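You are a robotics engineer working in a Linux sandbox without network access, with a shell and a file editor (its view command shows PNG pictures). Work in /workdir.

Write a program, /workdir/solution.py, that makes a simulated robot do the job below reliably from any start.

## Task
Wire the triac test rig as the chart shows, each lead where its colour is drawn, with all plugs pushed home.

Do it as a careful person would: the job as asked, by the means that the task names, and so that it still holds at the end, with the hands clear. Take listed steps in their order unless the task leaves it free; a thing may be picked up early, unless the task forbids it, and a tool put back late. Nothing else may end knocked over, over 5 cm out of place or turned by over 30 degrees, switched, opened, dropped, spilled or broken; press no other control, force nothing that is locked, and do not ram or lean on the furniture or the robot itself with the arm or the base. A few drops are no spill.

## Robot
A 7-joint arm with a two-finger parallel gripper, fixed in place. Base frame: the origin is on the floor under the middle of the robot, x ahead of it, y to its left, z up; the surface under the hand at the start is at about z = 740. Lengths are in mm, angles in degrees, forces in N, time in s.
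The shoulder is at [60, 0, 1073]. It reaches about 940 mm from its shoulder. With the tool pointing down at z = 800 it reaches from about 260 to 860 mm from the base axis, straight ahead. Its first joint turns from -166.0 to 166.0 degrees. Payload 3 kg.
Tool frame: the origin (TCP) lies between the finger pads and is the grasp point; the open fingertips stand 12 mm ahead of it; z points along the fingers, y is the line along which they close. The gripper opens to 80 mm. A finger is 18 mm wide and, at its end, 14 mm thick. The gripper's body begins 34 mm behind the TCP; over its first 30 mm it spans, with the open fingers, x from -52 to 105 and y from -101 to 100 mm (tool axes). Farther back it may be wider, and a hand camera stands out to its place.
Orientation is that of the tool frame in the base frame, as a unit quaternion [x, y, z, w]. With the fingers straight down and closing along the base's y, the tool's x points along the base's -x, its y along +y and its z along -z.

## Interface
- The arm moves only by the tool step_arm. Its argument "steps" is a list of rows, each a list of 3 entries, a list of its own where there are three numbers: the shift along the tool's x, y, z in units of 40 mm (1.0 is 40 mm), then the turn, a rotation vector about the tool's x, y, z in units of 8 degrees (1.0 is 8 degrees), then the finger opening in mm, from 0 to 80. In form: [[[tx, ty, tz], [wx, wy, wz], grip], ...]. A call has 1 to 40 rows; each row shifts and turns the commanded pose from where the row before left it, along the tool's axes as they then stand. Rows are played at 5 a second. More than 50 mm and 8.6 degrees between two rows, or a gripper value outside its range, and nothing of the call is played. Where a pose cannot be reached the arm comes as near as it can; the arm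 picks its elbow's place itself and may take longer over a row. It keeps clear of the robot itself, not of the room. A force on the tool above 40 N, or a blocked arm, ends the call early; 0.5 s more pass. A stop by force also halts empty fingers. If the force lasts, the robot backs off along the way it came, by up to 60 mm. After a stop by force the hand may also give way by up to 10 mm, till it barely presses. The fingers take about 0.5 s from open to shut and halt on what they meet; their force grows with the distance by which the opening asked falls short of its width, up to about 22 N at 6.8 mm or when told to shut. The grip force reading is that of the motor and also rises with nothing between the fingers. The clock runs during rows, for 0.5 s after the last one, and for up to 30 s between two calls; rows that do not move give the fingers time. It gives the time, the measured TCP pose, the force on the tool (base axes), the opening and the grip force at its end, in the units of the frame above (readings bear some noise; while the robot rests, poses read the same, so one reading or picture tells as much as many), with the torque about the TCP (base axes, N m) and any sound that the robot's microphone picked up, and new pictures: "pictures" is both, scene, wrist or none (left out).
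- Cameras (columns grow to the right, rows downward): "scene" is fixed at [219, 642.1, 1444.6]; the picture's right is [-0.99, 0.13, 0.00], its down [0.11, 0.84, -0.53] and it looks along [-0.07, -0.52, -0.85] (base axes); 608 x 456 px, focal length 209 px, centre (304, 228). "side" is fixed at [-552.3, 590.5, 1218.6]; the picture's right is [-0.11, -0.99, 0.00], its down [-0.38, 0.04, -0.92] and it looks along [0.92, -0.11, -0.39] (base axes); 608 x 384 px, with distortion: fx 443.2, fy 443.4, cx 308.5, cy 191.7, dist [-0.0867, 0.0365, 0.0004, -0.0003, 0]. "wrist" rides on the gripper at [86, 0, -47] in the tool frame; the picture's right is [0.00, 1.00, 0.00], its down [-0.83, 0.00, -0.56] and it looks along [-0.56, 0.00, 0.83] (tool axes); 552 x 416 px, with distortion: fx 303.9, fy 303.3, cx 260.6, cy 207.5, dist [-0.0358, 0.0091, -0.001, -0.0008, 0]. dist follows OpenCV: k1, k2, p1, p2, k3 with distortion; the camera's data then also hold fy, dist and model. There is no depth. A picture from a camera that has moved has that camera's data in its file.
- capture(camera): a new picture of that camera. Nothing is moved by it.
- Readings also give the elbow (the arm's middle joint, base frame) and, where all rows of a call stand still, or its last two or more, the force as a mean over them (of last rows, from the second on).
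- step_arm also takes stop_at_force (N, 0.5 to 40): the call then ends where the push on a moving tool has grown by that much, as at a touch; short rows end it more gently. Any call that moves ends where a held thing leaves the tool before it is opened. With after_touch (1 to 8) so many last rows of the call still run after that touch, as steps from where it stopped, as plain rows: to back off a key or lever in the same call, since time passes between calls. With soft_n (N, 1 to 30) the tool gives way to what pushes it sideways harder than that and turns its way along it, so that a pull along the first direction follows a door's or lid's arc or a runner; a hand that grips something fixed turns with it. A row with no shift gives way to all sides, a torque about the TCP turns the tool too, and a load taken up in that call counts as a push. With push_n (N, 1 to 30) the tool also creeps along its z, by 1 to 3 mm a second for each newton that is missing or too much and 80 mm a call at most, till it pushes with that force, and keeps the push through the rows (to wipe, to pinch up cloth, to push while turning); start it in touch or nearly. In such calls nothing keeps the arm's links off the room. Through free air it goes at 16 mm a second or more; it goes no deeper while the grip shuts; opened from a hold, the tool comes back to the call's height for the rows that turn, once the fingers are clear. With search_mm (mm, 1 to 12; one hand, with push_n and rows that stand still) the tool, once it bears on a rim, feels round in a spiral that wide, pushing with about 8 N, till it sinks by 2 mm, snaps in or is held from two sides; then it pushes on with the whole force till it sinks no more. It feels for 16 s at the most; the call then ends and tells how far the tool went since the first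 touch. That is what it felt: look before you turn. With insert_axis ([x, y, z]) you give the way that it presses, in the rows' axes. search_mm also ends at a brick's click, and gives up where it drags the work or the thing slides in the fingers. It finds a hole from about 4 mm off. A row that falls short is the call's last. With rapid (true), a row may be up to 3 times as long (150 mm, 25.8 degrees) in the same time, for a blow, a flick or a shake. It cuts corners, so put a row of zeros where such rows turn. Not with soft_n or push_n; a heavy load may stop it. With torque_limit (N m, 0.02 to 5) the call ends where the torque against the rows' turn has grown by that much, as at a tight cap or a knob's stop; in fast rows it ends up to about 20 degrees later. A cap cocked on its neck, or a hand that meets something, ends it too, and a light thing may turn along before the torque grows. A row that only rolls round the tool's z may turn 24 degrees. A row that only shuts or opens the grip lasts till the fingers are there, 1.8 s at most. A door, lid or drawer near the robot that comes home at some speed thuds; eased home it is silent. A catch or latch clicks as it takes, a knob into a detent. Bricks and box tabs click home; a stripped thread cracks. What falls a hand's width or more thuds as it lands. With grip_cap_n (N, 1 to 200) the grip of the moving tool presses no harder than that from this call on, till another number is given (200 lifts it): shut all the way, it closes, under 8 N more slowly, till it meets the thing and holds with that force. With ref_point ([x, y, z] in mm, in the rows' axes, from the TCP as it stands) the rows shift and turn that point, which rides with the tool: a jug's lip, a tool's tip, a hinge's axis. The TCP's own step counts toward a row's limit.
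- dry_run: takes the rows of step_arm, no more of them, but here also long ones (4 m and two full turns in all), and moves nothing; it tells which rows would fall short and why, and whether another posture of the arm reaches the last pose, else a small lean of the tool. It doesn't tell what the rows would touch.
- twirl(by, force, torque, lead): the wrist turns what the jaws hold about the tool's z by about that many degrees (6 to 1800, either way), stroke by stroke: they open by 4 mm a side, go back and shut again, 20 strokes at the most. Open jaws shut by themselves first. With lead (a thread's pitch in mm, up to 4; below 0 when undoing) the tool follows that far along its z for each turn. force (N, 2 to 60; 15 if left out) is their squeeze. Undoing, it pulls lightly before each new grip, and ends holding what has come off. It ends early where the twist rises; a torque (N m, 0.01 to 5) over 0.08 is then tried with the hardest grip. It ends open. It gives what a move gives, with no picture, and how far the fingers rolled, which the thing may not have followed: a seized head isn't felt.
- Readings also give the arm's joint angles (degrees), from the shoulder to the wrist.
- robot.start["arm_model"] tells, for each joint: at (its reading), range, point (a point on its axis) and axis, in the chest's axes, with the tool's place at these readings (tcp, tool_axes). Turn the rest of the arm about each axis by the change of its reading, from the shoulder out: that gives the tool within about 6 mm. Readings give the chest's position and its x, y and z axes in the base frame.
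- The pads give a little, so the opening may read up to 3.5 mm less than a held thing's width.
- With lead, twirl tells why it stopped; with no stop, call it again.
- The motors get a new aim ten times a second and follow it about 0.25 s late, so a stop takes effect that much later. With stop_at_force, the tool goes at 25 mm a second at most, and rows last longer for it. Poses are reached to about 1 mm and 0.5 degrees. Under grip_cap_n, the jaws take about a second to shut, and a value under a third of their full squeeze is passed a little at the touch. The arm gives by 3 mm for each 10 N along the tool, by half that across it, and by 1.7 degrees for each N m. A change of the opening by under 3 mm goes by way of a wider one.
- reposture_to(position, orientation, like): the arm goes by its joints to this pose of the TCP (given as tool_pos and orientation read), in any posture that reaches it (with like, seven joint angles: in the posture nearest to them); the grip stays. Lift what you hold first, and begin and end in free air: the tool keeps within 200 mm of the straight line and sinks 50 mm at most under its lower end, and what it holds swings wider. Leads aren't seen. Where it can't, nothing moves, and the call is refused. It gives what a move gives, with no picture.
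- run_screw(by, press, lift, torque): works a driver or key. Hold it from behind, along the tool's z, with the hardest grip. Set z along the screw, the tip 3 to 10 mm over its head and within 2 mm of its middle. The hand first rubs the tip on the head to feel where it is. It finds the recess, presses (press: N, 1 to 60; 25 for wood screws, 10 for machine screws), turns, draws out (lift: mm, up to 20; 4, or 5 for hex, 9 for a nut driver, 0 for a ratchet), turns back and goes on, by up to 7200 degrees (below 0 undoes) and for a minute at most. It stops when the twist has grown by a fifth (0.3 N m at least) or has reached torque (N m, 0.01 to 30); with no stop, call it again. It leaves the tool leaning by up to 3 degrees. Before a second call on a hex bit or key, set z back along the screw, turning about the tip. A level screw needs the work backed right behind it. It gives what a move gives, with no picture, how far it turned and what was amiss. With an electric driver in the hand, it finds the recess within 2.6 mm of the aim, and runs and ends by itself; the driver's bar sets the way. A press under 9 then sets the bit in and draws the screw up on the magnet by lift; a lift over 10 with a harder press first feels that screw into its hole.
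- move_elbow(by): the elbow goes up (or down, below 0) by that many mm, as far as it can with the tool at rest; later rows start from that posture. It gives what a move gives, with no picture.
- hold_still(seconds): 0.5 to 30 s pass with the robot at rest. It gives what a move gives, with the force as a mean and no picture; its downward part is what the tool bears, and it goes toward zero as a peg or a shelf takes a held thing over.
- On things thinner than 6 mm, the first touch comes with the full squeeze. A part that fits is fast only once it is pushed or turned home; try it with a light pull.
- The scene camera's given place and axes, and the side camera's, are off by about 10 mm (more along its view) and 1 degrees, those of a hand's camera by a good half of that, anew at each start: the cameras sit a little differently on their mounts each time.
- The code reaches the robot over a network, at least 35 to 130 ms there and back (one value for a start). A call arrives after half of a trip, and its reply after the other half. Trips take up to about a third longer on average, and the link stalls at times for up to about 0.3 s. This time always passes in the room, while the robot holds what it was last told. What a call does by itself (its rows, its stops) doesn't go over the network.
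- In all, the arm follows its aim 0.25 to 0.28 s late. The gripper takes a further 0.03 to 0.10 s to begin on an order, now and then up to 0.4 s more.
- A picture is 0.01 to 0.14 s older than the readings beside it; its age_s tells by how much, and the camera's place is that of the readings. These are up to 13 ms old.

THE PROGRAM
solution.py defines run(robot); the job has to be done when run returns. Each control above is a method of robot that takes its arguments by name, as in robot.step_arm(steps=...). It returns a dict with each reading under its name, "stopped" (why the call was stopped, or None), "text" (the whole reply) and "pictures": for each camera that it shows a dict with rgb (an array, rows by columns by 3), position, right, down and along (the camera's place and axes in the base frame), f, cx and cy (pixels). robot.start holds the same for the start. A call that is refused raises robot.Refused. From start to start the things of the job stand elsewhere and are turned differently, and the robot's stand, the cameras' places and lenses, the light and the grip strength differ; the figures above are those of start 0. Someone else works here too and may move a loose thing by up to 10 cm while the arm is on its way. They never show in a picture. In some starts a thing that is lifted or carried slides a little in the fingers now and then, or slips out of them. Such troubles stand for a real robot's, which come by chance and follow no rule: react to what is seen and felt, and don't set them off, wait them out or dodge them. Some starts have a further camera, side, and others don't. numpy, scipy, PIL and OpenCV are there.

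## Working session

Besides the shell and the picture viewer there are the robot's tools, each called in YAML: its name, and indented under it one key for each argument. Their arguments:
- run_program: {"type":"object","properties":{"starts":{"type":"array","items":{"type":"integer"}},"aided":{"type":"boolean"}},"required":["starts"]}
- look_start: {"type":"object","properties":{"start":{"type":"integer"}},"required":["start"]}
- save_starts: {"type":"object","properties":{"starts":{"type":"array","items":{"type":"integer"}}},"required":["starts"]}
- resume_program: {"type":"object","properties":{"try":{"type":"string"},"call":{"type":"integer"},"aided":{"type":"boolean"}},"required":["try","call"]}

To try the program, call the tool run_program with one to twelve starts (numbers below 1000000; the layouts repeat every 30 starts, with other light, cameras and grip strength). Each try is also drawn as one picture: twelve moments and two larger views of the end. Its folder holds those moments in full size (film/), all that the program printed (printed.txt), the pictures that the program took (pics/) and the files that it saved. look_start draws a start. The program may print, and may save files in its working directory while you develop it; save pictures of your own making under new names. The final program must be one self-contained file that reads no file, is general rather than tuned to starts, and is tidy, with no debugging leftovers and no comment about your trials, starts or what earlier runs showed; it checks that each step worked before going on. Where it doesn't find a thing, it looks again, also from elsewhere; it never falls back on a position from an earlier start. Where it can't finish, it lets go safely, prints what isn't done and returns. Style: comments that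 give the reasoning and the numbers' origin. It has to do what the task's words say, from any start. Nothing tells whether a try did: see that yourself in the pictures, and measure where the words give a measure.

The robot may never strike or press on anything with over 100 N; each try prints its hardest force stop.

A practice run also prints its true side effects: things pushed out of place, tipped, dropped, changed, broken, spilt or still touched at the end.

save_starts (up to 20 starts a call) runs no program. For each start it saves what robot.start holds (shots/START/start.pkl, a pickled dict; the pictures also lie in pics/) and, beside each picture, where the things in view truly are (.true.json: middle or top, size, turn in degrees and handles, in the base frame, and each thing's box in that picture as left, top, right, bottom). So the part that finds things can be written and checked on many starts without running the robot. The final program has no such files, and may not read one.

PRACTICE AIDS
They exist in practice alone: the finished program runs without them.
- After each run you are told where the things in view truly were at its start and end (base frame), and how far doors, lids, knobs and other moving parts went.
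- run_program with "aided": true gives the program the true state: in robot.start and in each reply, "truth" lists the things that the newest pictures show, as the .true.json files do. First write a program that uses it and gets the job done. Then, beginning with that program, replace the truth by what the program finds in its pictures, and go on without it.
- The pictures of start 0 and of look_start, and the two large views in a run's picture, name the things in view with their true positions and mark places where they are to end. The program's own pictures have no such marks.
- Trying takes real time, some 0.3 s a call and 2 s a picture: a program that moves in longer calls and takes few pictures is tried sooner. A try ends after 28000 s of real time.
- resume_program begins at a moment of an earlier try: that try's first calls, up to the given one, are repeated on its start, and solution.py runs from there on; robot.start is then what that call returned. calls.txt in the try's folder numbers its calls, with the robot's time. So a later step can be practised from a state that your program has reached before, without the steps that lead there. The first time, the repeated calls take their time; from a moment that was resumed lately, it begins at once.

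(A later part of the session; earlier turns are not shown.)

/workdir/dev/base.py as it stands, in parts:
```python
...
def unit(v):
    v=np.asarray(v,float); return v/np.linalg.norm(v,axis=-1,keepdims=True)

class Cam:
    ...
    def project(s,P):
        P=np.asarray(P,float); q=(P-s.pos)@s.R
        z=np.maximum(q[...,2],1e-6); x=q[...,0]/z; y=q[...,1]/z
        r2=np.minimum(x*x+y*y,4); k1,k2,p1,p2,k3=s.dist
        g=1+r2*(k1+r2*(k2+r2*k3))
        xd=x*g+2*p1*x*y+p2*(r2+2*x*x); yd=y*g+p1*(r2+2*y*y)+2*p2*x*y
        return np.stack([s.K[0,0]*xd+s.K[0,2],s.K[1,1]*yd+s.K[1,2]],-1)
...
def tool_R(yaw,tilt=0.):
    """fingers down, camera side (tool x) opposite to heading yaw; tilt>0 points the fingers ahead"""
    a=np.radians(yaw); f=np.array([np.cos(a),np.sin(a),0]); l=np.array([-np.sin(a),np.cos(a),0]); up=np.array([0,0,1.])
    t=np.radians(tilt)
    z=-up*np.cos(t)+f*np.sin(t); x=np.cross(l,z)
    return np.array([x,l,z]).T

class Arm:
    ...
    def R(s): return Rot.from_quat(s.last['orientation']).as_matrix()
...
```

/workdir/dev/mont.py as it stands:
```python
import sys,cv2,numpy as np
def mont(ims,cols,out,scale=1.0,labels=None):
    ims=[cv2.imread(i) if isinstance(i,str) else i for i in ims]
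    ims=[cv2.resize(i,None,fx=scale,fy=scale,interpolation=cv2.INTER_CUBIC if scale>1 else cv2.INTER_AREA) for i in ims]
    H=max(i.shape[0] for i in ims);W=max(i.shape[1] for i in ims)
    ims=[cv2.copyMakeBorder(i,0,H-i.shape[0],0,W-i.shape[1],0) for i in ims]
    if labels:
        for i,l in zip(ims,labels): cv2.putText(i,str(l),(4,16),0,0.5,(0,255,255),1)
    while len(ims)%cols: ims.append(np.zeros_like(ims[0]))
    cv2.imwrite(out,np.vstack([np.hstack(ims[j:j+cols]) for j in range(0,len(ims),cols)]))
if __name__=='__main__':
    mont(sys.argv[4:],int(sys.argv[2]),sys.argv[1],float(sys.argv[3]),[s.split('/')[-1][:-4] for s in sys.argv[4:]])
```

View /workdir/v/m.png

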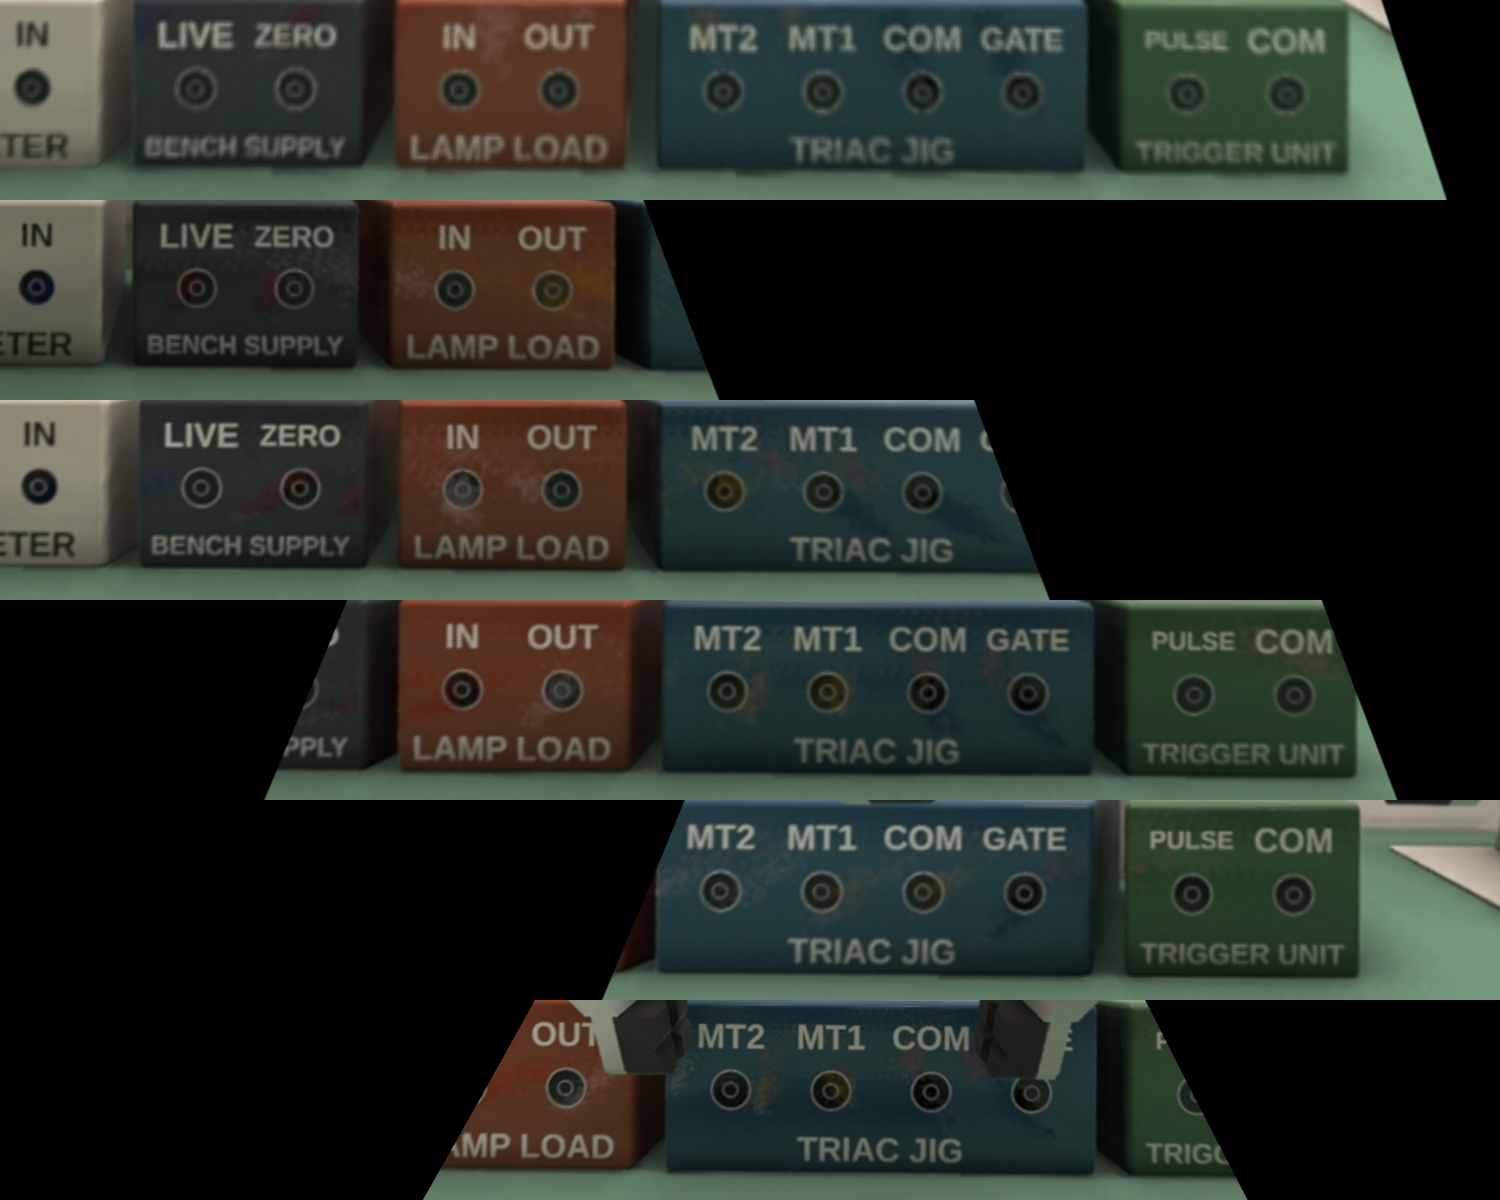

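```bash
cd /workdir; cat > dev/t2.py <<'EOF'
import sys; sys.path.insert(0,'dev')
from base import *; from mont import *
from scipy.optimize import least_squares
import copy
log=pickle.load(open('runs/004_start0/log.pkl','rb'))
C=[Cam(r['pictures']['wrist']) for r in log]
P=np.array([389.5,540.2,773.7]); a=np.radians(46.35+90); l=np.array([np.cos(a),np.sin(a),0]); up=np.array([0,0,1.])
S=np.cumsum([0,40,66,40,66,40,66,40,40,40,66,40.]); S=S[7]-S
socks=P+S[:,None]*l
res=0.25
g=np.arange(-36,37)*res; rr=np.hypot(*np.meshgrid(g,g))
T=np.exp(-((rr-7.6)/0.8)**2)+0.6*np.exp(-((rr-2.9)/0.7)**2); M=(rr<8.4).astype(np.float32); T=T.astype(np.float32)
obs=[];pat=[]
for i,c in enumerate(C):
    gray=c.rgb.astype(np.float32).mean(2)
    for k,s in enumerate(socks):
        g=np.arange(-70,71)*res
        G=s-g[None,:,None]*l-g[:,None,None]*up
        uv=c.project(G).astype(np.float32)
        u0=c.project(s)
        if not(12<u0[0]<540 and 12<u0[1]<404): continue
        im=cv2.remap(gray,uv[...,0],uv[...,1],cv2.INTER_CUBIC,borderMode=cv2.BORDER_REPLICATE)
        m=cv2.matchTemplate(im,T,cv2.TM_CCOEFF_NORMED,mask=M); m=np.nan_to_num(m)
        y,x=np.unravel_index(m.argmax(),m.shape)
        if not(0<y<m.shape[0]-1 and 0<x<m.shape[1]-1): continue
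        dx=.5*(m[y,x-1]-m[y,x+1])/(m[y,x-1]-2*m[y,x]+m[y,x+1]); dy=.5*(m[y-1,x]-m[y+1,x])/(m[y-1,x]-2*m[y,x]+m[y+1,x])
        q=s-(x+dx-34)*res*l-(y+dy-34)*res*up
        print(i,k,round(float(m.max()),2),end=' | ')
        if m.max()>0.55: obs.append((i,k,c.project(q)))
        if i in(2,4,6): pat.append((k,im[y:y+73,x:x+73]))
print()
for k,p in pat:
    print(k,[int(p[(rr>=r)&(rr<r+.5)].mean()) for r in np.arange(0,9,.5)])
def cams(x,usetool):
    out=[]
    for c,r in zip(C,log):
        d=copy.copy(c); pos=c.pos
        if usetool:
            pos=np.array(r['tool_pos'])+Rot.from_quat(r['orientation']).apply([85.8,-1.15,-48.2])
        d.pos=pos+c.R@x[:3]; d.R=c.R@Rot.from_rotvec(x[3:6],degrees=True).as_matrix()
        d.K=c.K.copy(); d.K[0,0]*=1+x[6];d.K[1,1]*=1+x[6]; d.K[0,2]+=x[7];d.K[1,2]+=x[8]
        out.append(d)
    return out
for usetool in(0,1):
  for intr in (0,1):
    def f(x):
        cs=cams(x,usetool); X=x[9:].reshape(12,3)
        return np.r_[np.concatenate([cs[i].project(X[k])-uv for i,k,uv in obs])/0.3,x[:3]/5,x[3:6]/.6,x[6]/(.02 if intr else 1e-6),x[7:9]/(5 if intr else 1e-4),((X-socks)/30).ravel()]
    s=least_squares(f,np.r_[np.zeros(9),socks.ravel()],loss='soft_l1',x_scale='jac')
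    print('usetool',usetool,s.x[:9].round(3),'rms px',np.sqrt(np.mean(s.fun[:2*len(obs)]**2))*.3, 'sd',np.sqrt(np.diag(np.linalg.inv(s.jac.T@s.jac)))[:9].round(3))
    X=s.x[9:].reshape(12,3); d=unit(X[1]-X[11])
    print(np.c_[(X-X[1])@-d,(X-X[1])@np.cross(d,up),X[:,2]].round(1).T, X[7].round(1),np.degrees(np.arctan2(d[1],d[0]))-90)
    for i in range(len(C)):
        e=[s.fun[2*j:2*j+2]*.3 for j,o in enumerate(obs) if o[0]==i]
        if e: print(i,len(e),np.mean(e,0).round(2),end='; ')
    print()
EOF
python3 dev/t2.py
```

```text
0 2 0.73 | 0 3 0.77 | 0 4 0.81 | 0 5 0.82 | 0 6 0.82 | 0 7 0.81 | 0 8 0.78 | 0 9 0.74 | 0 10 0.77 | 0 11 0.79 | 1 1 0.85 | 1 2 0.91 | 1 3 0.91 | 1 4 0.9 | 1 5 0.89 | 1 6 0.88 | 1 7 0.9 | 1 8 0.85 | 1 9 0.88 | 1 10 0.89 | 1 11 0.89 | 2 0 0.9 | 2 1 0.91 | 2 2 0.93 | 2 3 0.94 | 2 4 0.96 | 2 5 0.95 | 3 1 0.89 | 3 2 0.96 | 3 3 0.95 | 3 4 0.88 | 3 5 0.95 | 3 6 0.94 | 3 7 0.94 | 3 8 0.92 | 4 4 0.93 | 4 5 0.91 | 4 6 0.94 | 4 7 0.92 | 4 8 0.93 | 4 9 0.91 | 4 10 0.94 | 4 11 0.93 | 5 6 0.92 | 5 7 0.92 | 5 8 0.92 | 5 9 0.92 | 5 10 0.92 | 5 11 0.92 | 6 5 0.92 | 6 6 0.93 | 6 7 0.91 | 6 8 0.94 | 6 9 0.82 | 7 5 0.92 | 7 6 0.94 | 7 7 0.94 | 7 8 0.93 | 7 9 0.38 | 8 5 0.41 | 9 4 0.77 | 9 5 0.73 | 10 4 0.77 | 10 5 0.73 | 
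0 [19, 18, 21, 30, 43, 48, 41, 28, 20, 18, 16, 15, 23, 46, 76, 96, 102, 101]
1 [12, 12, 15, 27, 42, 50, 42, 27, 17, 14, 13, 13, 20, 43, 72, 92, 97, 96]
2 [16, 14, 16, 27, 44, 53, 41, 25, 17, 16, 16, 16, 25, 44, 62, 60, 45, 32]
3 [20, 19, 20, 29, 45, 54, 44, 30, 24, 22, 21, 20, 27, 47, 65, 64, 48, 36]
4 [17, 17, 21, 31, 44, 51, 44, 32, 24, 23, 22, 22, 29, 48, 70, 74, 62, 51]
5 [28, 28, 31, 40, 52, 57, 49, 38, 31, 30, 30, 30, 36, 52, 70, 74, 64, 53]
4 [15, 14, 19, 33, 52, 62, 52, 34, 21, 17, 17, 17, 23, 43, 70, 86, 79, 62]
5 [47, 46, 46, 52, 63, 72, 66, 52, 43, 39, 37, 35, 36, 51, 76, 90, 81, 64]
6 [16, 15, 19, 29, 46, 57, 50, 33, 22, 18, 18, 18, 23, 40, 63, 74, 66, 52]
7 [26, 24, 24, 32, 48, 57, 52, 37, 27, 24, 24, 23, 27, 41, 61, 72, 65, 52]
8 [5, 4, 9, 23, 41, 52, 45, 28, 16, 13, 13, 13, 18, 34, 56, 68, 61, 48]
9 [4, 3, 8, 20, 35, 45, 41, 28, 17, 14, 14, 14, 19, 34, 55, 67, 61, 48]
10 [24, 24, 25, 33, 47, 55, 49, 36, 28, 26, 25, 24, 27, 41, 62, 74, 68, 54]
11 [25, 25, 27, 35, 46, 54, 49, 37, 29, 26, 25, 25, 29, 41, 59, 70, 66, 56]
5 [26, 26, 26, 32, 54, 73, 61, 39, 31, 32, 33, 34, 33, 45, 81, 100, 80, 61]
6 [13, 13, 12, 16, 38, 58, 47, 24, 16, 16, 17, 17, 16, 27, 61, 83, 63, 41]
7 [20, 16, 14, 20, 40, 61, 51, 29, 19, 19, 19, 19, 18, 27, 60, 81, 62, 42]
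8 [3, 4, 3, 8, 33, 56, 46, 19, 10, 11, 12, 12, 12, 23, 58, 81, 62, 40]
9 [25, 25, 23, 26, 43, 60, 48, 26, 19, 19, 19, 19, 20, 33, 60, 73, 59, 44]
usetool 0 [ 3.025  2.26   1.598 -0.114 -1.207  0.192 -0.    -0.    -0.   ] rms px 0.12750929940920921 sd [5.024 0.35  0.157 0.029 0.027 0.023 0.    0.    0.   ]
[[-3.700e+01  0.000e+00  6.580e+01  1.058e+02  1.716e+02  2.116e+02
   2.777e+02  3.176e+02  3.575e+02  3.975e+02  4.634e+02  5.033e+02]
 [-6.600e+00  0.000e+00  3.000e-01  4.000e-01  3.000e-01  4.000e-01
   1.000e-01  2.000e-01  2.000e-01  3.000e-01 -1.000e-01  0.000e+00]
 [ 7.771e+02  7.751e+02  7.751e+02  7.750e+02  7.752e+02  7.751e+02
   7.753e+02  7.753e+02  7.752e+02  7.751e+02  7.753e+02  7.754e+02]] [392.8 539.9 775.3] 45.02627188502129
0 10 [ 0.05 -0.01]; 1 11 [0.09 0.05]; 2 6 [-0.08  0.1 ]; 3 8 [-0.06 -0.15]; 4 8 [0.17 0.09]; 5 6 [-0.07 -0.15]; 6 5 [-0.13  0.04]; 7 4 [ 0.05 -0.04]; 9 2 [-0.09  0.06]; 10 2 [-0.09  0.05]; 
usetool 0 [ 2.516  1.679  1.478 -0.061 -1.338  0.201  0.    -0.987 -0.362] rms px 0.09893002461286186 sd [4.84e+00 5.55e-01 4.14e-01 1.18e-01 5.50e-02 2.20e-02 2.00e-03 3.61e-01
 7.15e-01]
[[-3.690e+01  0.000e+00  6.590e+01  1.059e+02  1.718e+02  2.118e+02
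   2.778e+02  3.178e+02  3.577e+02  3.977e+02  4.635e+02  5.034e+02]
 [-7.000e+00  0.000e+00  1.000e-01  1.000e-01  1.000e-01  2.000e-01
   3.000e-01  2.000e-01  3.000e-01  4.000e-01 -1.000e-01 -0.000e+00]
 [ 7.765e+02  7.745e+02  7.746e+02  7.746e+02  7.747e+02  7.747e+02
   7.748e+02  7.748e+02  7.748e+02  7.747e+02  7.750e+02  7.751e+02]] [392.9 539.5 774.8] 44.93475324235979
0 10 [-0.04 -0.03]; 1 11 [0.02 0.06]; 2 6 [-0.02  0.08]; 3 8 [-0.01 -0.16]; 4 8 [0.15 0.08]; 5 6 [-0.03 -0.11]; 6 5 [-0.07  0.03]; 7 4 [ 0.04 -0.06]; 9 2 [-0.09  0.13]; 10 2 [-0.09  0.12]; 
usetool 1 [ 2.371  1.65   2.071 -0.107 -1.194  0.213  0.    -0.    -0.   ] rms px 0.15512883840341574 sd [4.775 0.383 0.164 0.03  0.029 0.025 0.    0.    0.   ]
[[-3.700e+01  0.000e+00  6.590e+01  1.060e+02  1.719e+02  2.119e+02
   2.780e+02  3.180e+02  3.579e+02  3.980e+02  4.641e+02  5.041e+02]
 [-7.000e+00  0.000e+00  2.000e-01  2.000e-01 -3.000e-01 -2.000e-01
  -2.000e-01 -2.000e-01 -2.000e-01  1.000e-01 -1.000e-01 -0.000e+00]
 [ 7.764e+02  7.743e+02  7.743e+02  7.742e+02  7.745e+02  7.744e+02
   7.743e+02  7.743e+02  7.742e+02  7.739e+02  7.741e+02  7.741e+02]] [393.5 539.6 774.3] 45.086196092185816
0 10 [-0.11  0.01]; 1 11 [0.12 0.09]; 2 6 [-0.07  0.13]; 3 8 [ 0.18 -0.14]; 4 8 [-0.11 -0.03]; 5 6 [ 0.22 -0.16]; 6 5 [-0.16  0.14]; 7 4 [ 0.13 -0.  ]; 9 2 [-0.18 -0.03]; 10 2 [-0.18 -0.03]; 
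usetool 1 [ 2.175e+00  1.266e+00  1.687e+00 -2.700e-02 -1.255e+00  2.180e-01
  1.000e-03 -4.370e-01 -5.320e-01] rms px 0.1499921137135456 sd [4.724e+00 6.220e-01 4.700e-01 1.300e-01 6.800e-02 2.500e-02 2.000e-03
 4.160e-01 7.950e-01]
[[-3.690e+01  0.000e+00  6.600e+01  1.060e+02  1.720e+02  2.120e+02
   2.780e+02  3.180e+02  3.580e+02  3.981e+02  4.641e+02  5.042e+02]
 [-7.100e+00  0.000e+00  1.000e-01  1.000e-01 -4.000e-01 -3.000e-01
  -2.000e-01 -2.000e-01 -2.000e-01  1.000e-01 -1.000e-01  0.000e+00]
 [ 7.761e+02  7.740e+02  7.740e+02  7.740e+02  7.742e+02  7.741e+02
   7.740e+02  7.740e+02  7.740e+02  7.737e+02  7.739e+02  7.739e+02]] [393.5 539.5 774. ] 45.041752691512784
0 10 [-0.15 -0.01]; 1 11 [0.09 0.08]; 2 6 [-0.05  0.12]; 3 8 [ 0.2  -0.14]; 4 8 [-0.11 -0.02]; 5 6 [ 0.24 -0.14]; 6 5 [-0.14  0.13]; 7 4 [ 0.09 -0.04]; 9 2 [-0.17  0.03]; 10 2 [-0.16  0.02]; 
```

```bash
cd /workdir; cat dev/base.py > solution.py; cat >> solution.py <<'EOF'

def run(robot):
    a=Arm(robot)
    log=[]
    yaw=45; f=np.array([np.cos(np.radians(yaw)),np.sin(np.radians(yaw)),0]); l=np.array([-f[1],f[0],0]); c=np.array([393,539.6,740.])
    cmd=[a.p,a.R]
    def go(p,R,pic=None,still=2,mm=40,grip=80):
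        rows=a.rows(cmd[0],cmd[1],p,R,grip,mm)+[[[0,0,0],[0,0,0],grip]]*still
        kw={'pictures':pic} if pic else {}
        r=a.last=robot.step_arm(steps=rows,**kw); cmd[:]=[p,R]
        print('err',(a.p-p).round(1),np.degrees(Rot.from_matrix(R.T@a.R).as_rotvec()).round(2),r['stopped'],r['time'],r['ft_force'],r.get('mean force'))
        if pic: log.append(r)
    def at(back,left,up,tilt,dy=0,pic='wrist',**k):
        go(c-f*back+l*left+np.array([0,0,up]),tool_R(yaw+dy,tilt),pic,**k)
    at(180,40,250,30)
    at(100,200,110,20,35)
    at(100,230,110,20,-35)
    at(100,0,110,20,35)
    at(100,0,110,20,-35)
    at(100,-100,110,20,35)
    print('small')
    for i in range(4): at(100,-100,110,20,35,None)
    for i in range(1,7): at(100,-100+0.5*i,110,20,35,None)
    for i in range(1,7): at(100,-97-0.5*i,110,20,35,None)
    for i in range(1,5): at(100,-100,110-0.5*i,20,35,None)
    for i in range(1,5): at(100-i,-100,108,20,35,None)
    for i in range(3): at(96,-100,108,20,35,None,still=10)
    at(70,30,60,0,0)
    at(100,30,60,0,0)
    at(100,30,160,0,0)
    pickle.dump(log,open('log.pkl','wb'))
EOF
```

```text
(no output)
```

run_program:
  starts: [0]

```text
start 0: the program ran to its end; ended at 58 s after 36 calls; force stops 0; side effects: none; picture: runs/005_start0/film.png
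truly, at the start (base frame, mm): red lead middle [111.0, 553.0, 744.0]; red plug middle [153.0, 654.0, 746.0], turned -33.0 degrees; red plug middle [190.0, 623.0, 746.0], turned -34.0 degrees; yellow lead middle [230.0, 419.0, 743.0]; yellow plug middle [300.0, 500.0, 746.0], turned -54.0 degrees; yellow plug middle [329.0, 461.0, 746.0], turned -54.0 degrees; blue lead middle [21.0, 655.0, 743.0]; blue plug middle [69.0, 751.0, 746.0], turned -40.0 degrees; blue plug middle [106.0, 721.0, 746.0], turned -40.0 degrees; black lead middle [340.0, 357.0, 744.0]; black plug middle [390.0, 451.0, 746.0], turned -41.0 degrees; black plug middle [427.0, 419.0, 746.0], turned -41.0 degrees; white lead middle [134.0, 528.0, 743.0]; white plug middle [231.0, 582.0, 746.0], turned -68.0 degrees; white plug middle [238.0, 531.0, 746.0], turned -72.0 degrees; orange lead middle [294.0, 276.0, 743.0]
truly, at the end (base frame, mm): red lead middle [111.0, 553.0, 744.0]; red plug middle [153.0, 654.0, 746.0], turned -33.0 degrees; red plug middle [190.0, 623.0, 746.0], turned -34.0 degrees; yellow lead middle [230.0, 419.0, 743.0]; yellow plug middle [300.0, 500.0, 746.0], turned -54.0 degrees; yellow plug middle [329.0, 461.0, 746.0], turned -54.0 degrees; blue lead middle [21.0, 655.0, 743.0]; blue plug middle [69.0, 751.0, 746.0], turned -40.0 degrees; blue plug middle [106.0, 721.0, 746.0], turned -40.0 degrees; black lead middle [340.0, 357.0, 744.0]; black plug middle [390.0, 451.0, 746.0], turned -41.0 degrees; black plug middle [427.0, 419.0, 746.0], turned -41.0 degrees; white lead middle [134.0, 528.0, 743.0]; white plug middle [231.0, 582.0, 746.0], turned -68.0 degrees; white plug middle [238.0, 531.0, 746.0], turned -72.0 degrees; orange lead middle [294.0, 276.0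, 743.0]
, -0.09, -0.22]
err [ 0.5 -0.4 -0.5] [0.22 0.04 0.01] None 18.4 [-0.4, 0.5, 0.8] [0.12, 0.15, -0.11]
err [ 0.6 -0.5 -0.5] [0.22 0.04 0.01] None 19.6 [0.4, -0.7, 0.5] [0.01, 0.27, 0.17]
err [ 0.5 -0.4 -0.5] [0.22 0.04 0.01] None 20.8 [-0.2, 0.0, 0.4] [-0.2, 0.11, 0.13]
err [-0.  -0.7 -0.8] [0.22 0.04 0.01] None 22.0 [-0.3, -0.1, 0.1] [-0.13, 0.15, -0.09]
err [ 0.2 -1.1 -0.8] [0.22 0.04 0.01] None 23.2 [0.8, -0.4, 0.4] [-0.06, -0.24, -0.04]
err [-0.1 -0.1 -0.8] [0.22 0.04 0.01] None 24.4 [-0.7, -0.3, -0.1] [-0.11, -0.14, 0.15]
err [ 0.2 -0.5 -0.8] [0.22 0.04 0.01] None 25.6 [0.0, -0.3, -0.9] [0.4, 0.06, 0.07]
err [ 0.4 -0.2 -0.4] [0.22 0.04 0.01] None 26.8 [0.1, 0.3, 0.7] [0.12, -0.16, 0.17]
err [-0.1  0.5 -0.2] [0.22 0.04 0.01] None 27.9 [-0.6, 0.0, 0.3] [0.3, -0.01, -0.13]
err [ 0.5  0.9 -0.2] [0.22 0.04 0.01] None 29.1 [-0.3, -0.2, -0.1] [0.03, 0.16, 0.1]
err [ 0.   0.3 -0.3] [0.22 0.04 0.01] None 30.4 [-0.3, 0.4, 0.6] [-0.16, -0.21, 0.08]
err [-0.3  0.7 -0.4] [0.22 0.04 0.01] None 31.6 [0.1, -0.4, 0.1] [0.02, 0.0, 0.55]
err [ 0.1 -0.1 -0.4] [0.22 0.04 0.01] None 32.8 [-0.3, -0.2, 0.1] [-0.19, -0.24, 0.15]
err [-0.2  0.3 -0.4] [0.22 0.04 0.01] None 34.0 [-1.3, 0.7, 0.0] [0.11, -0.24, 0.02]
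err [ 0.5  0.4 -0.1] [0.22 0.04 0.01] None 35.1 [-0.3, 0.3, -0.3] [0.41, 0.29, 0.04]
err [0.5 0.4 0.4] [0.22 0.04 0.01] None 36.4 [0.0, -0.2, -0.2] [0.29, 0.05, -0.14]
err [ 0.3 -0.7  0. ] [0.22 0.04 0.01] None 37.5 [0.2, -0.8, 0.5] [-0.15, -0.01, 0.02]
err [ 0.3 -0.7  0.5] [0.22 0.04 0.01] None 38.7 [-0.5, -0.3, 0.5] [-0.03, -0.08, -0.19]
err [ 0.1 -0.4 -0.3] [0.22 0.04 0.01] None 39.9 [-0.3, -0.3, 0.4] [0.17, -0.01, -0.04]
err [ 0.5 -0.5 -0.3] [0.22 0.04 0.01] None 41.1 [-0.3, 0.6, -0.4] [0.08, -0.04, 0.05]
err [-0.1 -0.4 -0.3] [0.22 0.04 0.01] None 42.3 [-0.1, -0.7, 0.0] [-0.04, 0.18, 0.3]
err [ 0.3 -0.9 -0.2] [0.22 0.04 0.01] None 43.5 [-0.2, 0.0, 0.5] [0.18, -0.12, 0.1]
err [ 0.1 -0.2 -0.3] [0.22 0.04 0.01] None 44.7 [0.8, 0.4, -1.2] [0.09, 0.09, -0.01]
err [ 0.1 -0.2 -0.3] [0.22 0.04 0.01] None 47.5 [0.3, 0.2, 0.2] [0.07, 0.09, -0.1]
err [ 0.1 -0.2 -0.3] [0.22 0.04 0.01] None 50.3 [0.8, -0.2, -0.2] [0.08, 0.06, -0.08]
err [ 0.1 -0.2 -0.3] [0.22 0.04 0.01] None 53.1 [-0.3, 0.0, -0.3] [-0.1, 0.08, -0.01]
err [-1.1 -0.2 -1.5] [-0.11 -0.04 -0.13] None 55.3 [-0.3, 0.0, 0.5] [0.1, 0.14, -0.27]
err [-0.5 -0.9  0.5] [-0.06 -0.15 -0.13] None 56.5 [-0.3, 0.0, -0.4] [-0.3, -0.13, -0.07]
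err [-1.7 -2.7  1.2] [-0.06 -0.15 -0.13] None 58.1 [0.5, -0.2, -0.5] [-0.59, -0.29, 0.6]
```

```bash
cd /workdir; head -9 runs/005_start0/printed.txt; cat > dev/ba.py <<'EOF'
import sys; sys.path.insert(0,'dev')
from base import *; from mont import *
from scipy.optimize import least_squares
import copy
up=np.array([0,0,1.])
S=np.cumsum([0,40,66,40,66,40,66,40,40,40,66,40.]); S=S[7]-S
res=0.25
g=np.arange(-36,37)*res; rr=np.hypot(*np.meshgrid(g,g))
T=np.exp(-((rr-7.6)/0.8)**2)+0.6*np.exp(-((rr-2.75)/0.7)**2); M=(rr<8.4).astype(np.float32); T=T.astype(np.float32)
def fix(c,x):
    d=copy.copy(c); d.pos=c.pos+c.R@x[:3]; d.R=c.R@Rot.from_rotvec(x[3:6],degrees=True).as_matrix(); return d
def ba(C,P,yaw,x0=np.zeros(6)):
    a=np.radians(yaw+90); l=np.array([np.cos(a),np.sin(a),0]); socks=P+S[:,None]*l
    obs=[]
    for i,c0 in enumerate(C):
        c=fix(c0,x0)
        gray=c.rgb.astype(np.float32).mean(2)
        for k,s in enumerate(socks):
            g=np.arange(-70,71)*res
            G=s-g[None,:,None]*l-g[:,None,None]*up
            uv=c.project(G).astype(np.float32); u0=c.project(s)
            if not(12<u0[0]<540 and 12<u0[1]<404): continue
            im=cv2.remap(gray,uv[...,0],uv[...,1],cv2.INTER_CUBIC,borderMode=cv2.BORDER_REPLICATE)
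            m=cv2.matchTemplate(im,T,cv2.TM_CCOEFF_NORMED,mask=M); m=np.nan_to_num(m)
            y,x=np.unravel_index(m.argmax(),m.shape)
            if not(0<y<m.shape[0]-1 and 0<x<m.shape[1]-1): continue
            dx=.5*(m[y,x-1]-m[y,x+1])/(m[y,x-1]-2*m[y,x]+m[y,x+1]); dy=.5*(m[y-1,x]-m[y+1,x])/(m[y-1,x]-2*m[y,x]+m[y+1,x])
            q=s-(x+dx-34)*res*l-(y+dy-34)*res*up
            if m.max()>0.8: obs.append((i,k,c.project(q)))
    def f(x):
        cs=[fix(c,x) for c in C]; X=x[6:].reshape(12,3)
        return np.r_[np.concatenate([cs[i].project(X[k])-uv for i,k,uv in obs])/0.3,x[:3]/5,x[3:6]/.6,((X-socks)/30).ravel()]
    s=least_squares(f,np.r_[x0,socks.ravel()],loss='soft_l1',x_scale='jac')
    print(s.x[:6].round(3),len(obs),'rms px',np.sqrt(np.mean(s.fun[:2*len(obs)]**2))*.3, 'sd',np.sqrt(np.diag(np.linalg.inv(s.jac.T@s.jac)))[:6].round(3))
    X=s.x[6:].reshape(12,3); d=unit(X[1]-X[11])
    np.set_printoptions(suppress=True,linewidth=150)
    print(np.c_[(X-X[1])@-d,(X-X[1])@np.cross(d,up),X[:,2]].round(1).T, X[7].round(2),np.degrees(np.arctan2(d[1],d[0]))-90)
    return s.x[:6],X
if __name__=='__main__':
    L1=pickle.load(open('runs/004_start0/log.pkl','rb'));L2=pickle.load(open('runs/005_start0/log.pkl','rb'))
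    C1=[Cam(r['pictures']['wrist']) for r in L1];C2=[Cam(r['pictures']['wrist']) for r in L2]
    ba(C2,np.array([391,540,774]),45)
    x,X=ba(C1+C2,np.array([391,540,774]),45)
    pickle.dump((x,X),open('dev/cal0.pkl','wb'))
    ims=[]
    for c in C2[-3:]+[C1[8]]:
      for ctr in [(300,500,746),(329,461,746)]:
        cc=fix(c,x); g=np.arange(-45,45,.2); h=np.arange(-15,15,.2); d=np.array([np.cos(np.radians(36)),np.sin(np.radians(36)),0])
        G=np.array(ctr)+g[None,:,None]*d+h[:,None,None]*np.cross(d,up)
        uv=cc.project(G).astype(np.float32)
        im=cv2.remap(c.rgb,uv[...,0],uv[...,1],cv2.INTER_CUBIC)[...,::-1].copy()
        for t in range(-40,41,10): cv2.line(im,(int((t+45)*5),0),(int((t+45)*5),14),(0,0,255))
        for t in (-6,0,6): cv2.line(im,(0,int((t+15)*5)),(20,int((t+15)*5)),(0,0,255))
        ims.append(im)
    mont(ims,2,'v/m.png',1.5)
EOF
python3 dev/ba.py
```

```text
err [-0.5  2.2 -1.8] [ 0.   -0.08 -0.17] None 2.4 [-1.0, 0.4, -0.4] [-0.73, 0.44, 0.04]
err [ 0.7  0.6 -2.6] [-0.14  0.16  0.24] None 4.7 [-0.7, 0.2, -0.7] [-0.28, 0.85, -0.88]
err [-0.4  0.2 -0.1] [ 0.   -0.11 -0.14] None 7.5 [0.1, -0.1, 0.7] [0.16, -0.1, -0.09]
err [-1.5 -0.7  0.3] [ 0.15 -0.04  0.11] None 10.3 [0.6, 0.1, -0.3] [0.19, -0.19, -0.03]
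err [-0.1  0.3 -0.1] [ 0.1   0.23 -0.04] None 13.1 [0.0, -0.6, -0.5] [0.35, -0.24, -0.39]
err [ 0.5 -0.4 -0.6] [0.22 0.04 0.01] None 15.9 [0.6, 0.0, -1.1] [-0.21, 0.14, 0.05]
small
err [ 0.6 -0.4 -0.5] [0.22 0.04 0.01] None 17.1 [0.5, 0.2, -0.2] [0.08, -0.09, -0.22]
err [ 0.5 -0.4 -0.5] [0.22 0.04 0.01] None 18.4 [-0.4, 0.5, 0.8] [0.12, 0.15, -0.11]
[-3.021  1.628  1.931 -0.066 -1.096  0.227] 47 rms px 0.15313295653711775 sd [0.269 0.366 0.291 0.048 0.055 0.038]
[[-43.8   0.   65.8 105.7 171.5 211.6 277.8 317.7 357.7 397.6 463.6 503.6]
 [  2.4   0.   -0.8  -0.7  -0.4  -0.3  -0.8  -0.6  -0.6  -0.5  -0.4  -0. ]
 [773.1 774.1 774.6 774.5 774.3 774.2 774.6 774.4 774.3 774.2 774.1 773.8]] [396.62 535.76 774.44] 45.04059927588975
[-2.776  1.694  1.739 -0.102 -1.173  0.202] 98 rms px 0.17544496948211347 sd [0.192 0.242 0.149 0.027 0.029 0.021]
[[-39.9   0.   65.7 105.6 171.5 211.5 277.6 317.6 357.6 397.5 463.5 503.4]
 [ -0.1   0.    0.1   0.3   0.4   0.3  -0.    0.    0.1   0.2   0.    0. ]
 [774.8 774.6 774.7 774.6 774.5 774.6 774.7 774.7 774.6 774.5 774.6 774.5]] [396.7  535.77 774.68] 45.06659775230381
```

View /workdir/v/m.png

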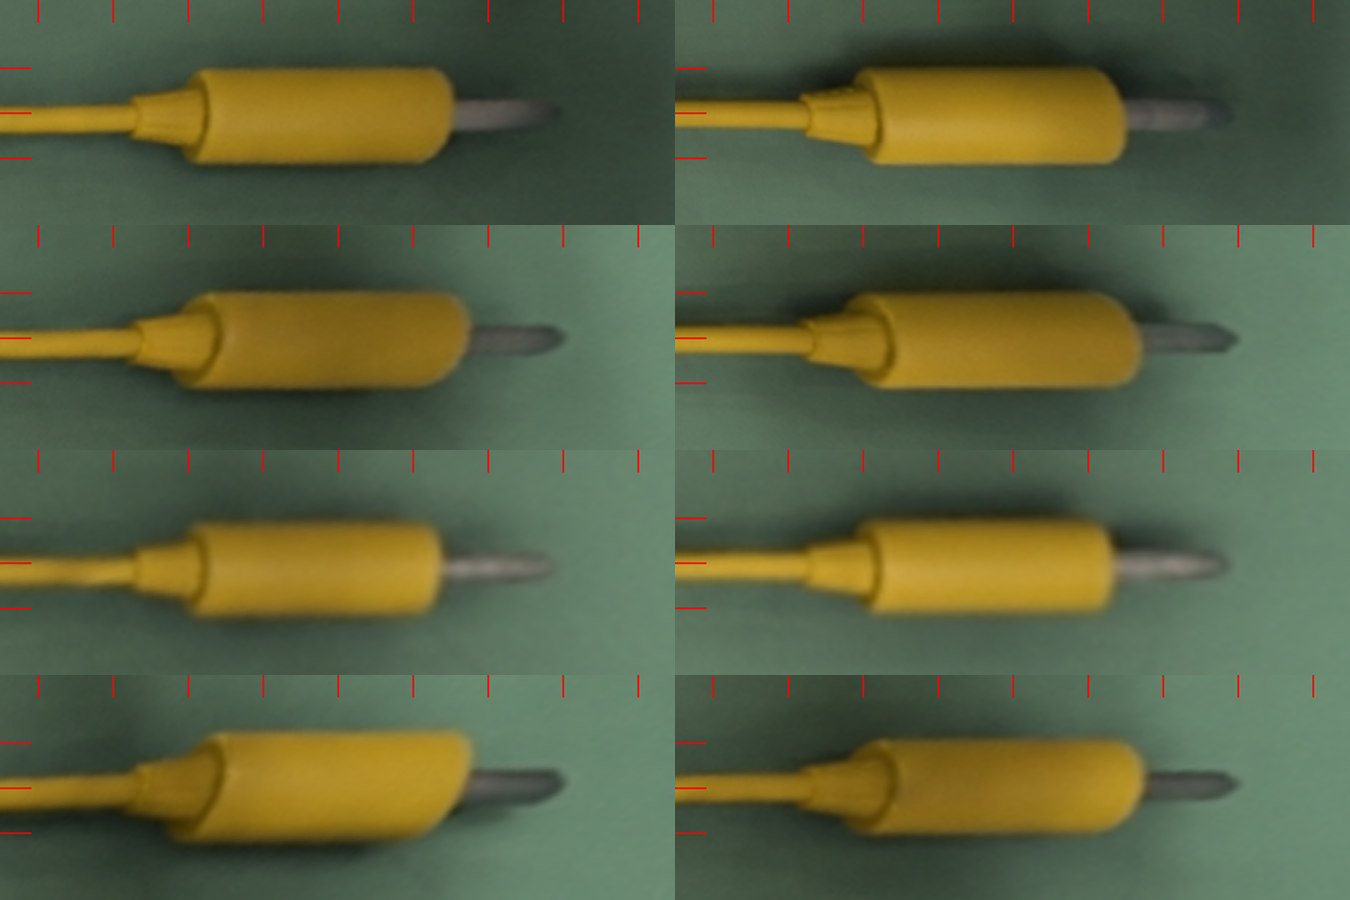

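```bash
cd /workdir; cat > dev/exp.py <<'EOF'

UP=np.array([0,0,1.])
def hd(y): return np.array([np.cos(np.radians(y)),np.sin(np.radians(y)),0])
class A2(Arm):
    def __init__(s,robot):
        super().__init__(robot); s.cp=s.p; s.cR=s.R; s.log=[]; s.grip=robot.start['opening'] if robot.start['grip_force']<3 else 0
    def to(s,p,R=None,grip=None,mm=40,deg=8,still=1,pic=None,tag='',**kw):
        if grip is not None: s.grip=grip
        R=s.cR if R is None else R; p=np.array(p,float)
        rows=s.rows(s.cp,s.cR,p,R,s.grip,mm,deg)+[[[0,0,0],[0,0,0],s.grip]]*still
        if pic: kw['pictures']=pic
        r=s.last=s.r.step_arm(steps=rows,**kw)
        print(tag,'err',(s.p-p).round(1),r['stopped'],r['time'],'F',r.get('mean force',r['ft_force']),'op',r['opening'],r['grip_force'],[l for l in r['text'].split('\n') if l.split(':')[0] not in ('time','tool_pos','orientation','ft_force','mean force','ft_torque','opening','grip_force','joint angles','elbow','chest position','chest axes') and not l.startswith('joints allow')])
        s.cp,s.cR=(s.p,R) if r['stopped'] else (p,R)
        if pic: s.log.append(r)
        return r
S=np.cumsum([0,40,66,40,66,40,66,40,40,40,66,40.]); S=S[7]-S
F=hd(45.05);L=hd(135.05)
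SOCK=np.array([396.7,535.8,774.6])+S[:,None]*L
EOF
cat dev/base.py dev/exp.py > solution.py; cat >> solution.py <<'EOF'

def run(robot):
    a=A2(robot)
    tilt=8
    c=np.array([300,500,746.]); d=hd(36); g=c-7*d
    R=tool_R(36,tilt)
    a.to(g+UP*70,R,grip=30,pic='wrist')
    a.to(g+UP*14,R,pic='wrist')
    a.to(g+UP*2,R,mm=3,still=0,stop_at_force=3,tag='touch')
    print(a.p)
    a.to(a.p+UP*1.0,R)
    a.to(a.cp,R,grip=0,still=3,pic='wrist')
    off=a.p-g; print('off',off)
    a.to(a.cp+UP*50,R,pic='both')
    R=tool_R(45.05,tilt)
    def at(dist): return SOCK[4]-F*(dist+35)+UP*off[2]
    a.to(at(20)+UP*10,R,pic='both')
    a.to(at(5),R,pic='wrist',still=2)
    a.to(at(5)+(at(5)-a.p),R,pic='wrist',still=2)
    e=a.cp-at(5)
    for x in range(2,-24,-2):
        r=a.to(at(x)+e,R,still=2,tag=f'x={x}',pic='wrist' if x in(0,-8,-16) else None)
        print('   pos',((a.p-at(0))@F).round(1),'F',np.round(np.array(r['mean force'])@np.array([F,L,UP]).T,1))
        if np.linalg.norm(r['mean force'])>25: break
    a.to(a.cp,R,grip=22,still=2,pic='wrist')
    a.to(a.cp+UP*60,R,pic='both')
    a.to(a.cp-F*80+UP*40,tool_R(45,25),pic='wrist')
    pickle.dump(a.log,open('log.pkl','wb'))
EOF
```

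```text
(no output)
```

run_program:
  starts: [0]

```text
start 0: the program ran to its end; ended at 33 s after 25 calls; force stops 0; side effects: none; picture: runs/006_start0/film.png
truly, at the start (base frame, mm): red lead middle [111.0, 553.0, 744.0]; red plug middle [153.0, 654.0, 746.0], turned -33.0 degrees; red plug middle [190.0, 623.0, 746.0], turned -34.0 degrees; yellow lead middle [230.0, 419.0, 743.0]; yellow plug middle [300.0, 500.0, 746.0], turned -54.0 degrees; yellow plug middle [329.0, 461.0, 746.0], turned -54.0 degrees; blue lead middle [21.0, 655.0, 743.0]; blue plug middle [69.0, 751.0, 746.0], turned -40.0 degrees; blue plug middle [106.0, 721.0, 746.0], turned -40.0 degrees; black lead middle [340.0, 357.0, 744.0]; black plug middle [390.0, 451.0, 746.0], turned -41.0 degrees; black plug middle [427.0, 419.0, 746.0], turned -41.0 degrees; white lead middle [134.0, 528.0, 743.0]; white plug middle [231.0, 582.0, 746.0], turned -68.0 degrees; white plug middle [238.0, 531.0, 746.0], turned -72.0 degrees; orange lead middle [294.0, 276.0, 743.0]
truly, at the end (base frame, mm): red lead middle [111.0, 553.0, 744.0]; red plug middle [153.0, 654.0, 746.0], turned -33.0 degrees; red plug middle [190.0, 623.0, 746.0], turned -34.0 degrees; yellow lead middle [217.0, 517.0, 752.0]; yellow plug middle [286.0, 633.0, 774.0], turned -45.0 degrees; yellow plug middle [330.0, 462.0, 746.0], turned -88.0 degrees; blue lead middle [21.0, 655.0, 743.0]; blue plug middle [69.0, 751.0, 746.0], turned -40.0 degrees; blue plug middle [106.0, 721.0, 746.0], turned -40.0 degrees; black lead middle [340.0, 357.0, 744.0]; black plug middle [390.0, 451.0, 746.0], turned -41.0 degrees; black plug middle [427.0, 419.0, 746.0], turned -41.0 degrees; white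 lead middle [134.0, 527.0, 743.0]; white plug middle [232.0, 582.0, 746.0], turned -68.0 degrees; white plug middle [238.0, 531.0, 746.0], turned -73.0 degrees; orange lead middle [294.0, 276.0, 743.0]
op 29.7 0.1 []
 err [0.7 0.  0.4] None 4.0 F [-0.3, 0.6, 0.2] op 29.7 0.0 []
touch err [0.5 0.1 5.3] stopped in row 4: the force on the tool changed by as much as was asked; the commanded pose now lies on the row's line, as far along as the tool got 5.5 F [-0.6, -1.4, 2.1] op 29.6 0.1 ["stopped in row 4: the force on the tool changed by as much as was asked; the commanded pose now lies on the row's line, as far along as the tool got"]
[294.8 496.  753.3]
 err [ 0.   0.2 -1. ] None 6.5 F [0.0, 0.1, 0.0] op 29.7 0.0 []
 err [0.1 0.1 0. ] None 8.1 F [0.02, 0.27, 0.87] op 11.6 22.2 []
off [0.56311896 0.21449677 8.3       ]
 err [ 0.9 -0.3 -1.3] None 9.3 F [0.2, -0.3, 0.2] op 11.6 22.2 []
 err [-2.5  1.1 -1. ] None 10.9 F [-0.6, -0.9, -0.7] op 11.6 22.3 []
 err [-2.2  0.5 -0.2] None 12.1 F [0.21, -0.15, -0.51] op 11.6 22.3 []
 err [-2.2  0.4 -0.1] None 13.3 F [-0.07, -0.3, -0.01] op 11.6 21.8 []
x=2 err [-1.3 -0.2  0.2] None 14.5 F [0.01, -0.36, 0.07] op 11.6 22.3 []
   pos -1.9 F [-0.2 -0.3  0.1]
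x=0 err [-1.4 -0.2 -0.9] None 15.7 F [-0.19, -0.04, -0.17] op 11.6 21.9 []
   pos 0.1 F [-0.2  0.1 -0.2]
x=-2 err [-1.6 -0.2 -1. ] None 16.9 F [-1.45, -0.14, -0.47] op 11.6 21.8 []
   pos 2.0 F [-1.1  0.9 -0.5]
x=-4 err [-2.2  0.6 -0.6] None 18.1 F [-3.52, 0.78, -1.83] op 11.2 21.8 []
   pos 4.1 F [-1.9  3.  -1.8]
x=-6 err [-2.4  0.6 -0.9] None 19.3 F [-4.37, 0.77, -1.88] op 11.2 22.0 []
   pos 6.0 F [-2.5  3.6 -1.9]
x=-8 err [-3.1 -0.1 -0.8] None 20.5 F [-4.74, 0.5, -2.13] op 11.0 22.1 []
   pos 7.0 F [-3.   3.7 -2.1]
x=-10 err [-2.8  0.1 -0.8] None 21.7 F [-3.77, 0.67, -2.12] op 11.0 22.0 []
   pos 9.3 F [-2.2  3.1 -2.1]
x=-12 err [-2.3  0.6 -0.7] None 22.9 F [-4.79, 1.35, -2.54] op 11.0 22.7 []
   pos 12.0 F [-2.4  4.3 -2.5]
x=-14 err [-2.9 -0.  -0.6] None 24.1 F [-5.42, -1.27, -2.0] op 11.0 21.8 []
   pos 13.1 F [-4.7  2.9 -2. ]
x=-16 err [-3.6 -0.6 -0.7] None 25.3 F [-6.74, -4.43, -1.04] op 11.0 22.1 []
   pos 14.3 F [-7.9  1.6 -1. ]
x=-18 err [-4.  -0.9 -0.7] None 26.5 F [-7.5, -4.17, -0.9] op 11.0 21.7 []
   pos 15.8 F [-8.2  2.4 -0.9]
x=-20 err [-3.8 -0.9 -0.6] None 27.7 F [-7.67, -3.09, -0.52] op 11.0 22.3 ['heard: snap']
   pos 17.9 F [-7.6  3.2 -0.5]
x=-22 err [-4.6 -1.6 -0.9] None 28.9 F [-10.56, -7.0, 0.63] op 11.0 22.2 []
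   pos 18.9 F [-12.4   2.5   0.6]
 err [-4.6 -1.6 -1. ] None 30.7 F [-0.17, -0.03, -0.25] op 22.5 0.3 []
 err [-0.5  0.4  0.3] None 31.9 F [0.4, -0.4, 0.3] op 22.5 0.0 []
 err [-0.8  0.   1.4] None 33.3 F [0.3, 0.3, 0.2] op 22.5 0.1 []
```

```bash
cd /workdir; d=$(ls -d runs/* | tail -1); cat $d/printed.txt | cut -c1-200 | head -24; python3 dev/mont.py v/m.png 4 0.8 $(ls $d/pics/*wrist.png | tail -n +2)
```

```text
 err [-0.3  0.5 -1.1] None 2.8 F [-0.9, 0.1, -0.5] op 29.7 0.1 []
 err [0.7 0.  0.4] None 4.0 F [-0.3, 0.6, 0.2] op 29.7 0.0 []
touch err [0.5 0.1 5.3] stopped in row 4: the force on the tool changed by as much as was asked; the commanded pose now lies on the row's line, as far along as the tool got 5.5 F [-0.6, -1.4, 2.1] op 
[294.8 496.  753.3]
 err [ 0.   0.2 -1. ] None 6.5 F [0.0, 0.1, 0.0] op 29.7 0.0 []
 err [0.1 0.1 0. ] None 8.1 F [0.02, 0.27, 0.87] op 11.6 22.2 []
off [0.56311896 0.21449677 8.3       ]
 err [ 0.9 -0.3 -1.3] None 9.3 F [0.2, -0.3, 0.2] op 11.6 22.2 []
 err [-2.5  1.1 -1. ] None 10.9 F [-0.6, -0.9, -0.7] op 11.6 22.3 []
 err [-2.2  0.5 -0.2] None 12.1 F [0.21, -0.15, -0.51] op 11.6 22.3 []
 err [-2.2  0.4 -0.1] None 13.3 F [-0.07, -0.3, -0.01] op 11.6 21.8 []
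x=2 err [-1.3 -0.2  0.2] None 14.5 F [0.01, -0.36, 0.07] op 11.6 22.3 []
   pos -1.9 F [-0.2 -0.3  0.1]
x=0 err [-1.4 -0.2 -0.9] None 15.7 F [-0.19, -0.04, -0.17] op 11.6 21.9 []
   pos 0.1 F [-0.2  0.1 -0.2]
x=-2 err [-1.6 -0.2 -1. ] None 16.9 F [-1.45, -0.14, -0.47] op 11.6 21.8 []
   pos 2.0 F [-1.1  0.9 -0.5]
x=-4 err [-2.2  0.6 -0.6] None 18.1 F [-3.52, 0.78, -1.83] op 11.2 21.8 []
   pos 4.1 F [-1.9  3.  -1.8]
x=-6 err [-2.4  0.6 -0.9] None 19.3 F [-4.37, 0.77, -1.88] op 11.2 22.0 []
   pos 6.0 F [-2.5  3.6 -1.9]
x=-8 err [-3.1 -0.1 -0.8] None 20.5 F [-4.74, 0.5, -2.13] op 11.0 22.1 []
   pos 7.0 F [-3.   3.7 -2.1]
x=-10 err [-2.8  0.1 -0.8] None 21.7 F [-3.77, 0.67, -2.12] op 11.0 22.0 []
```

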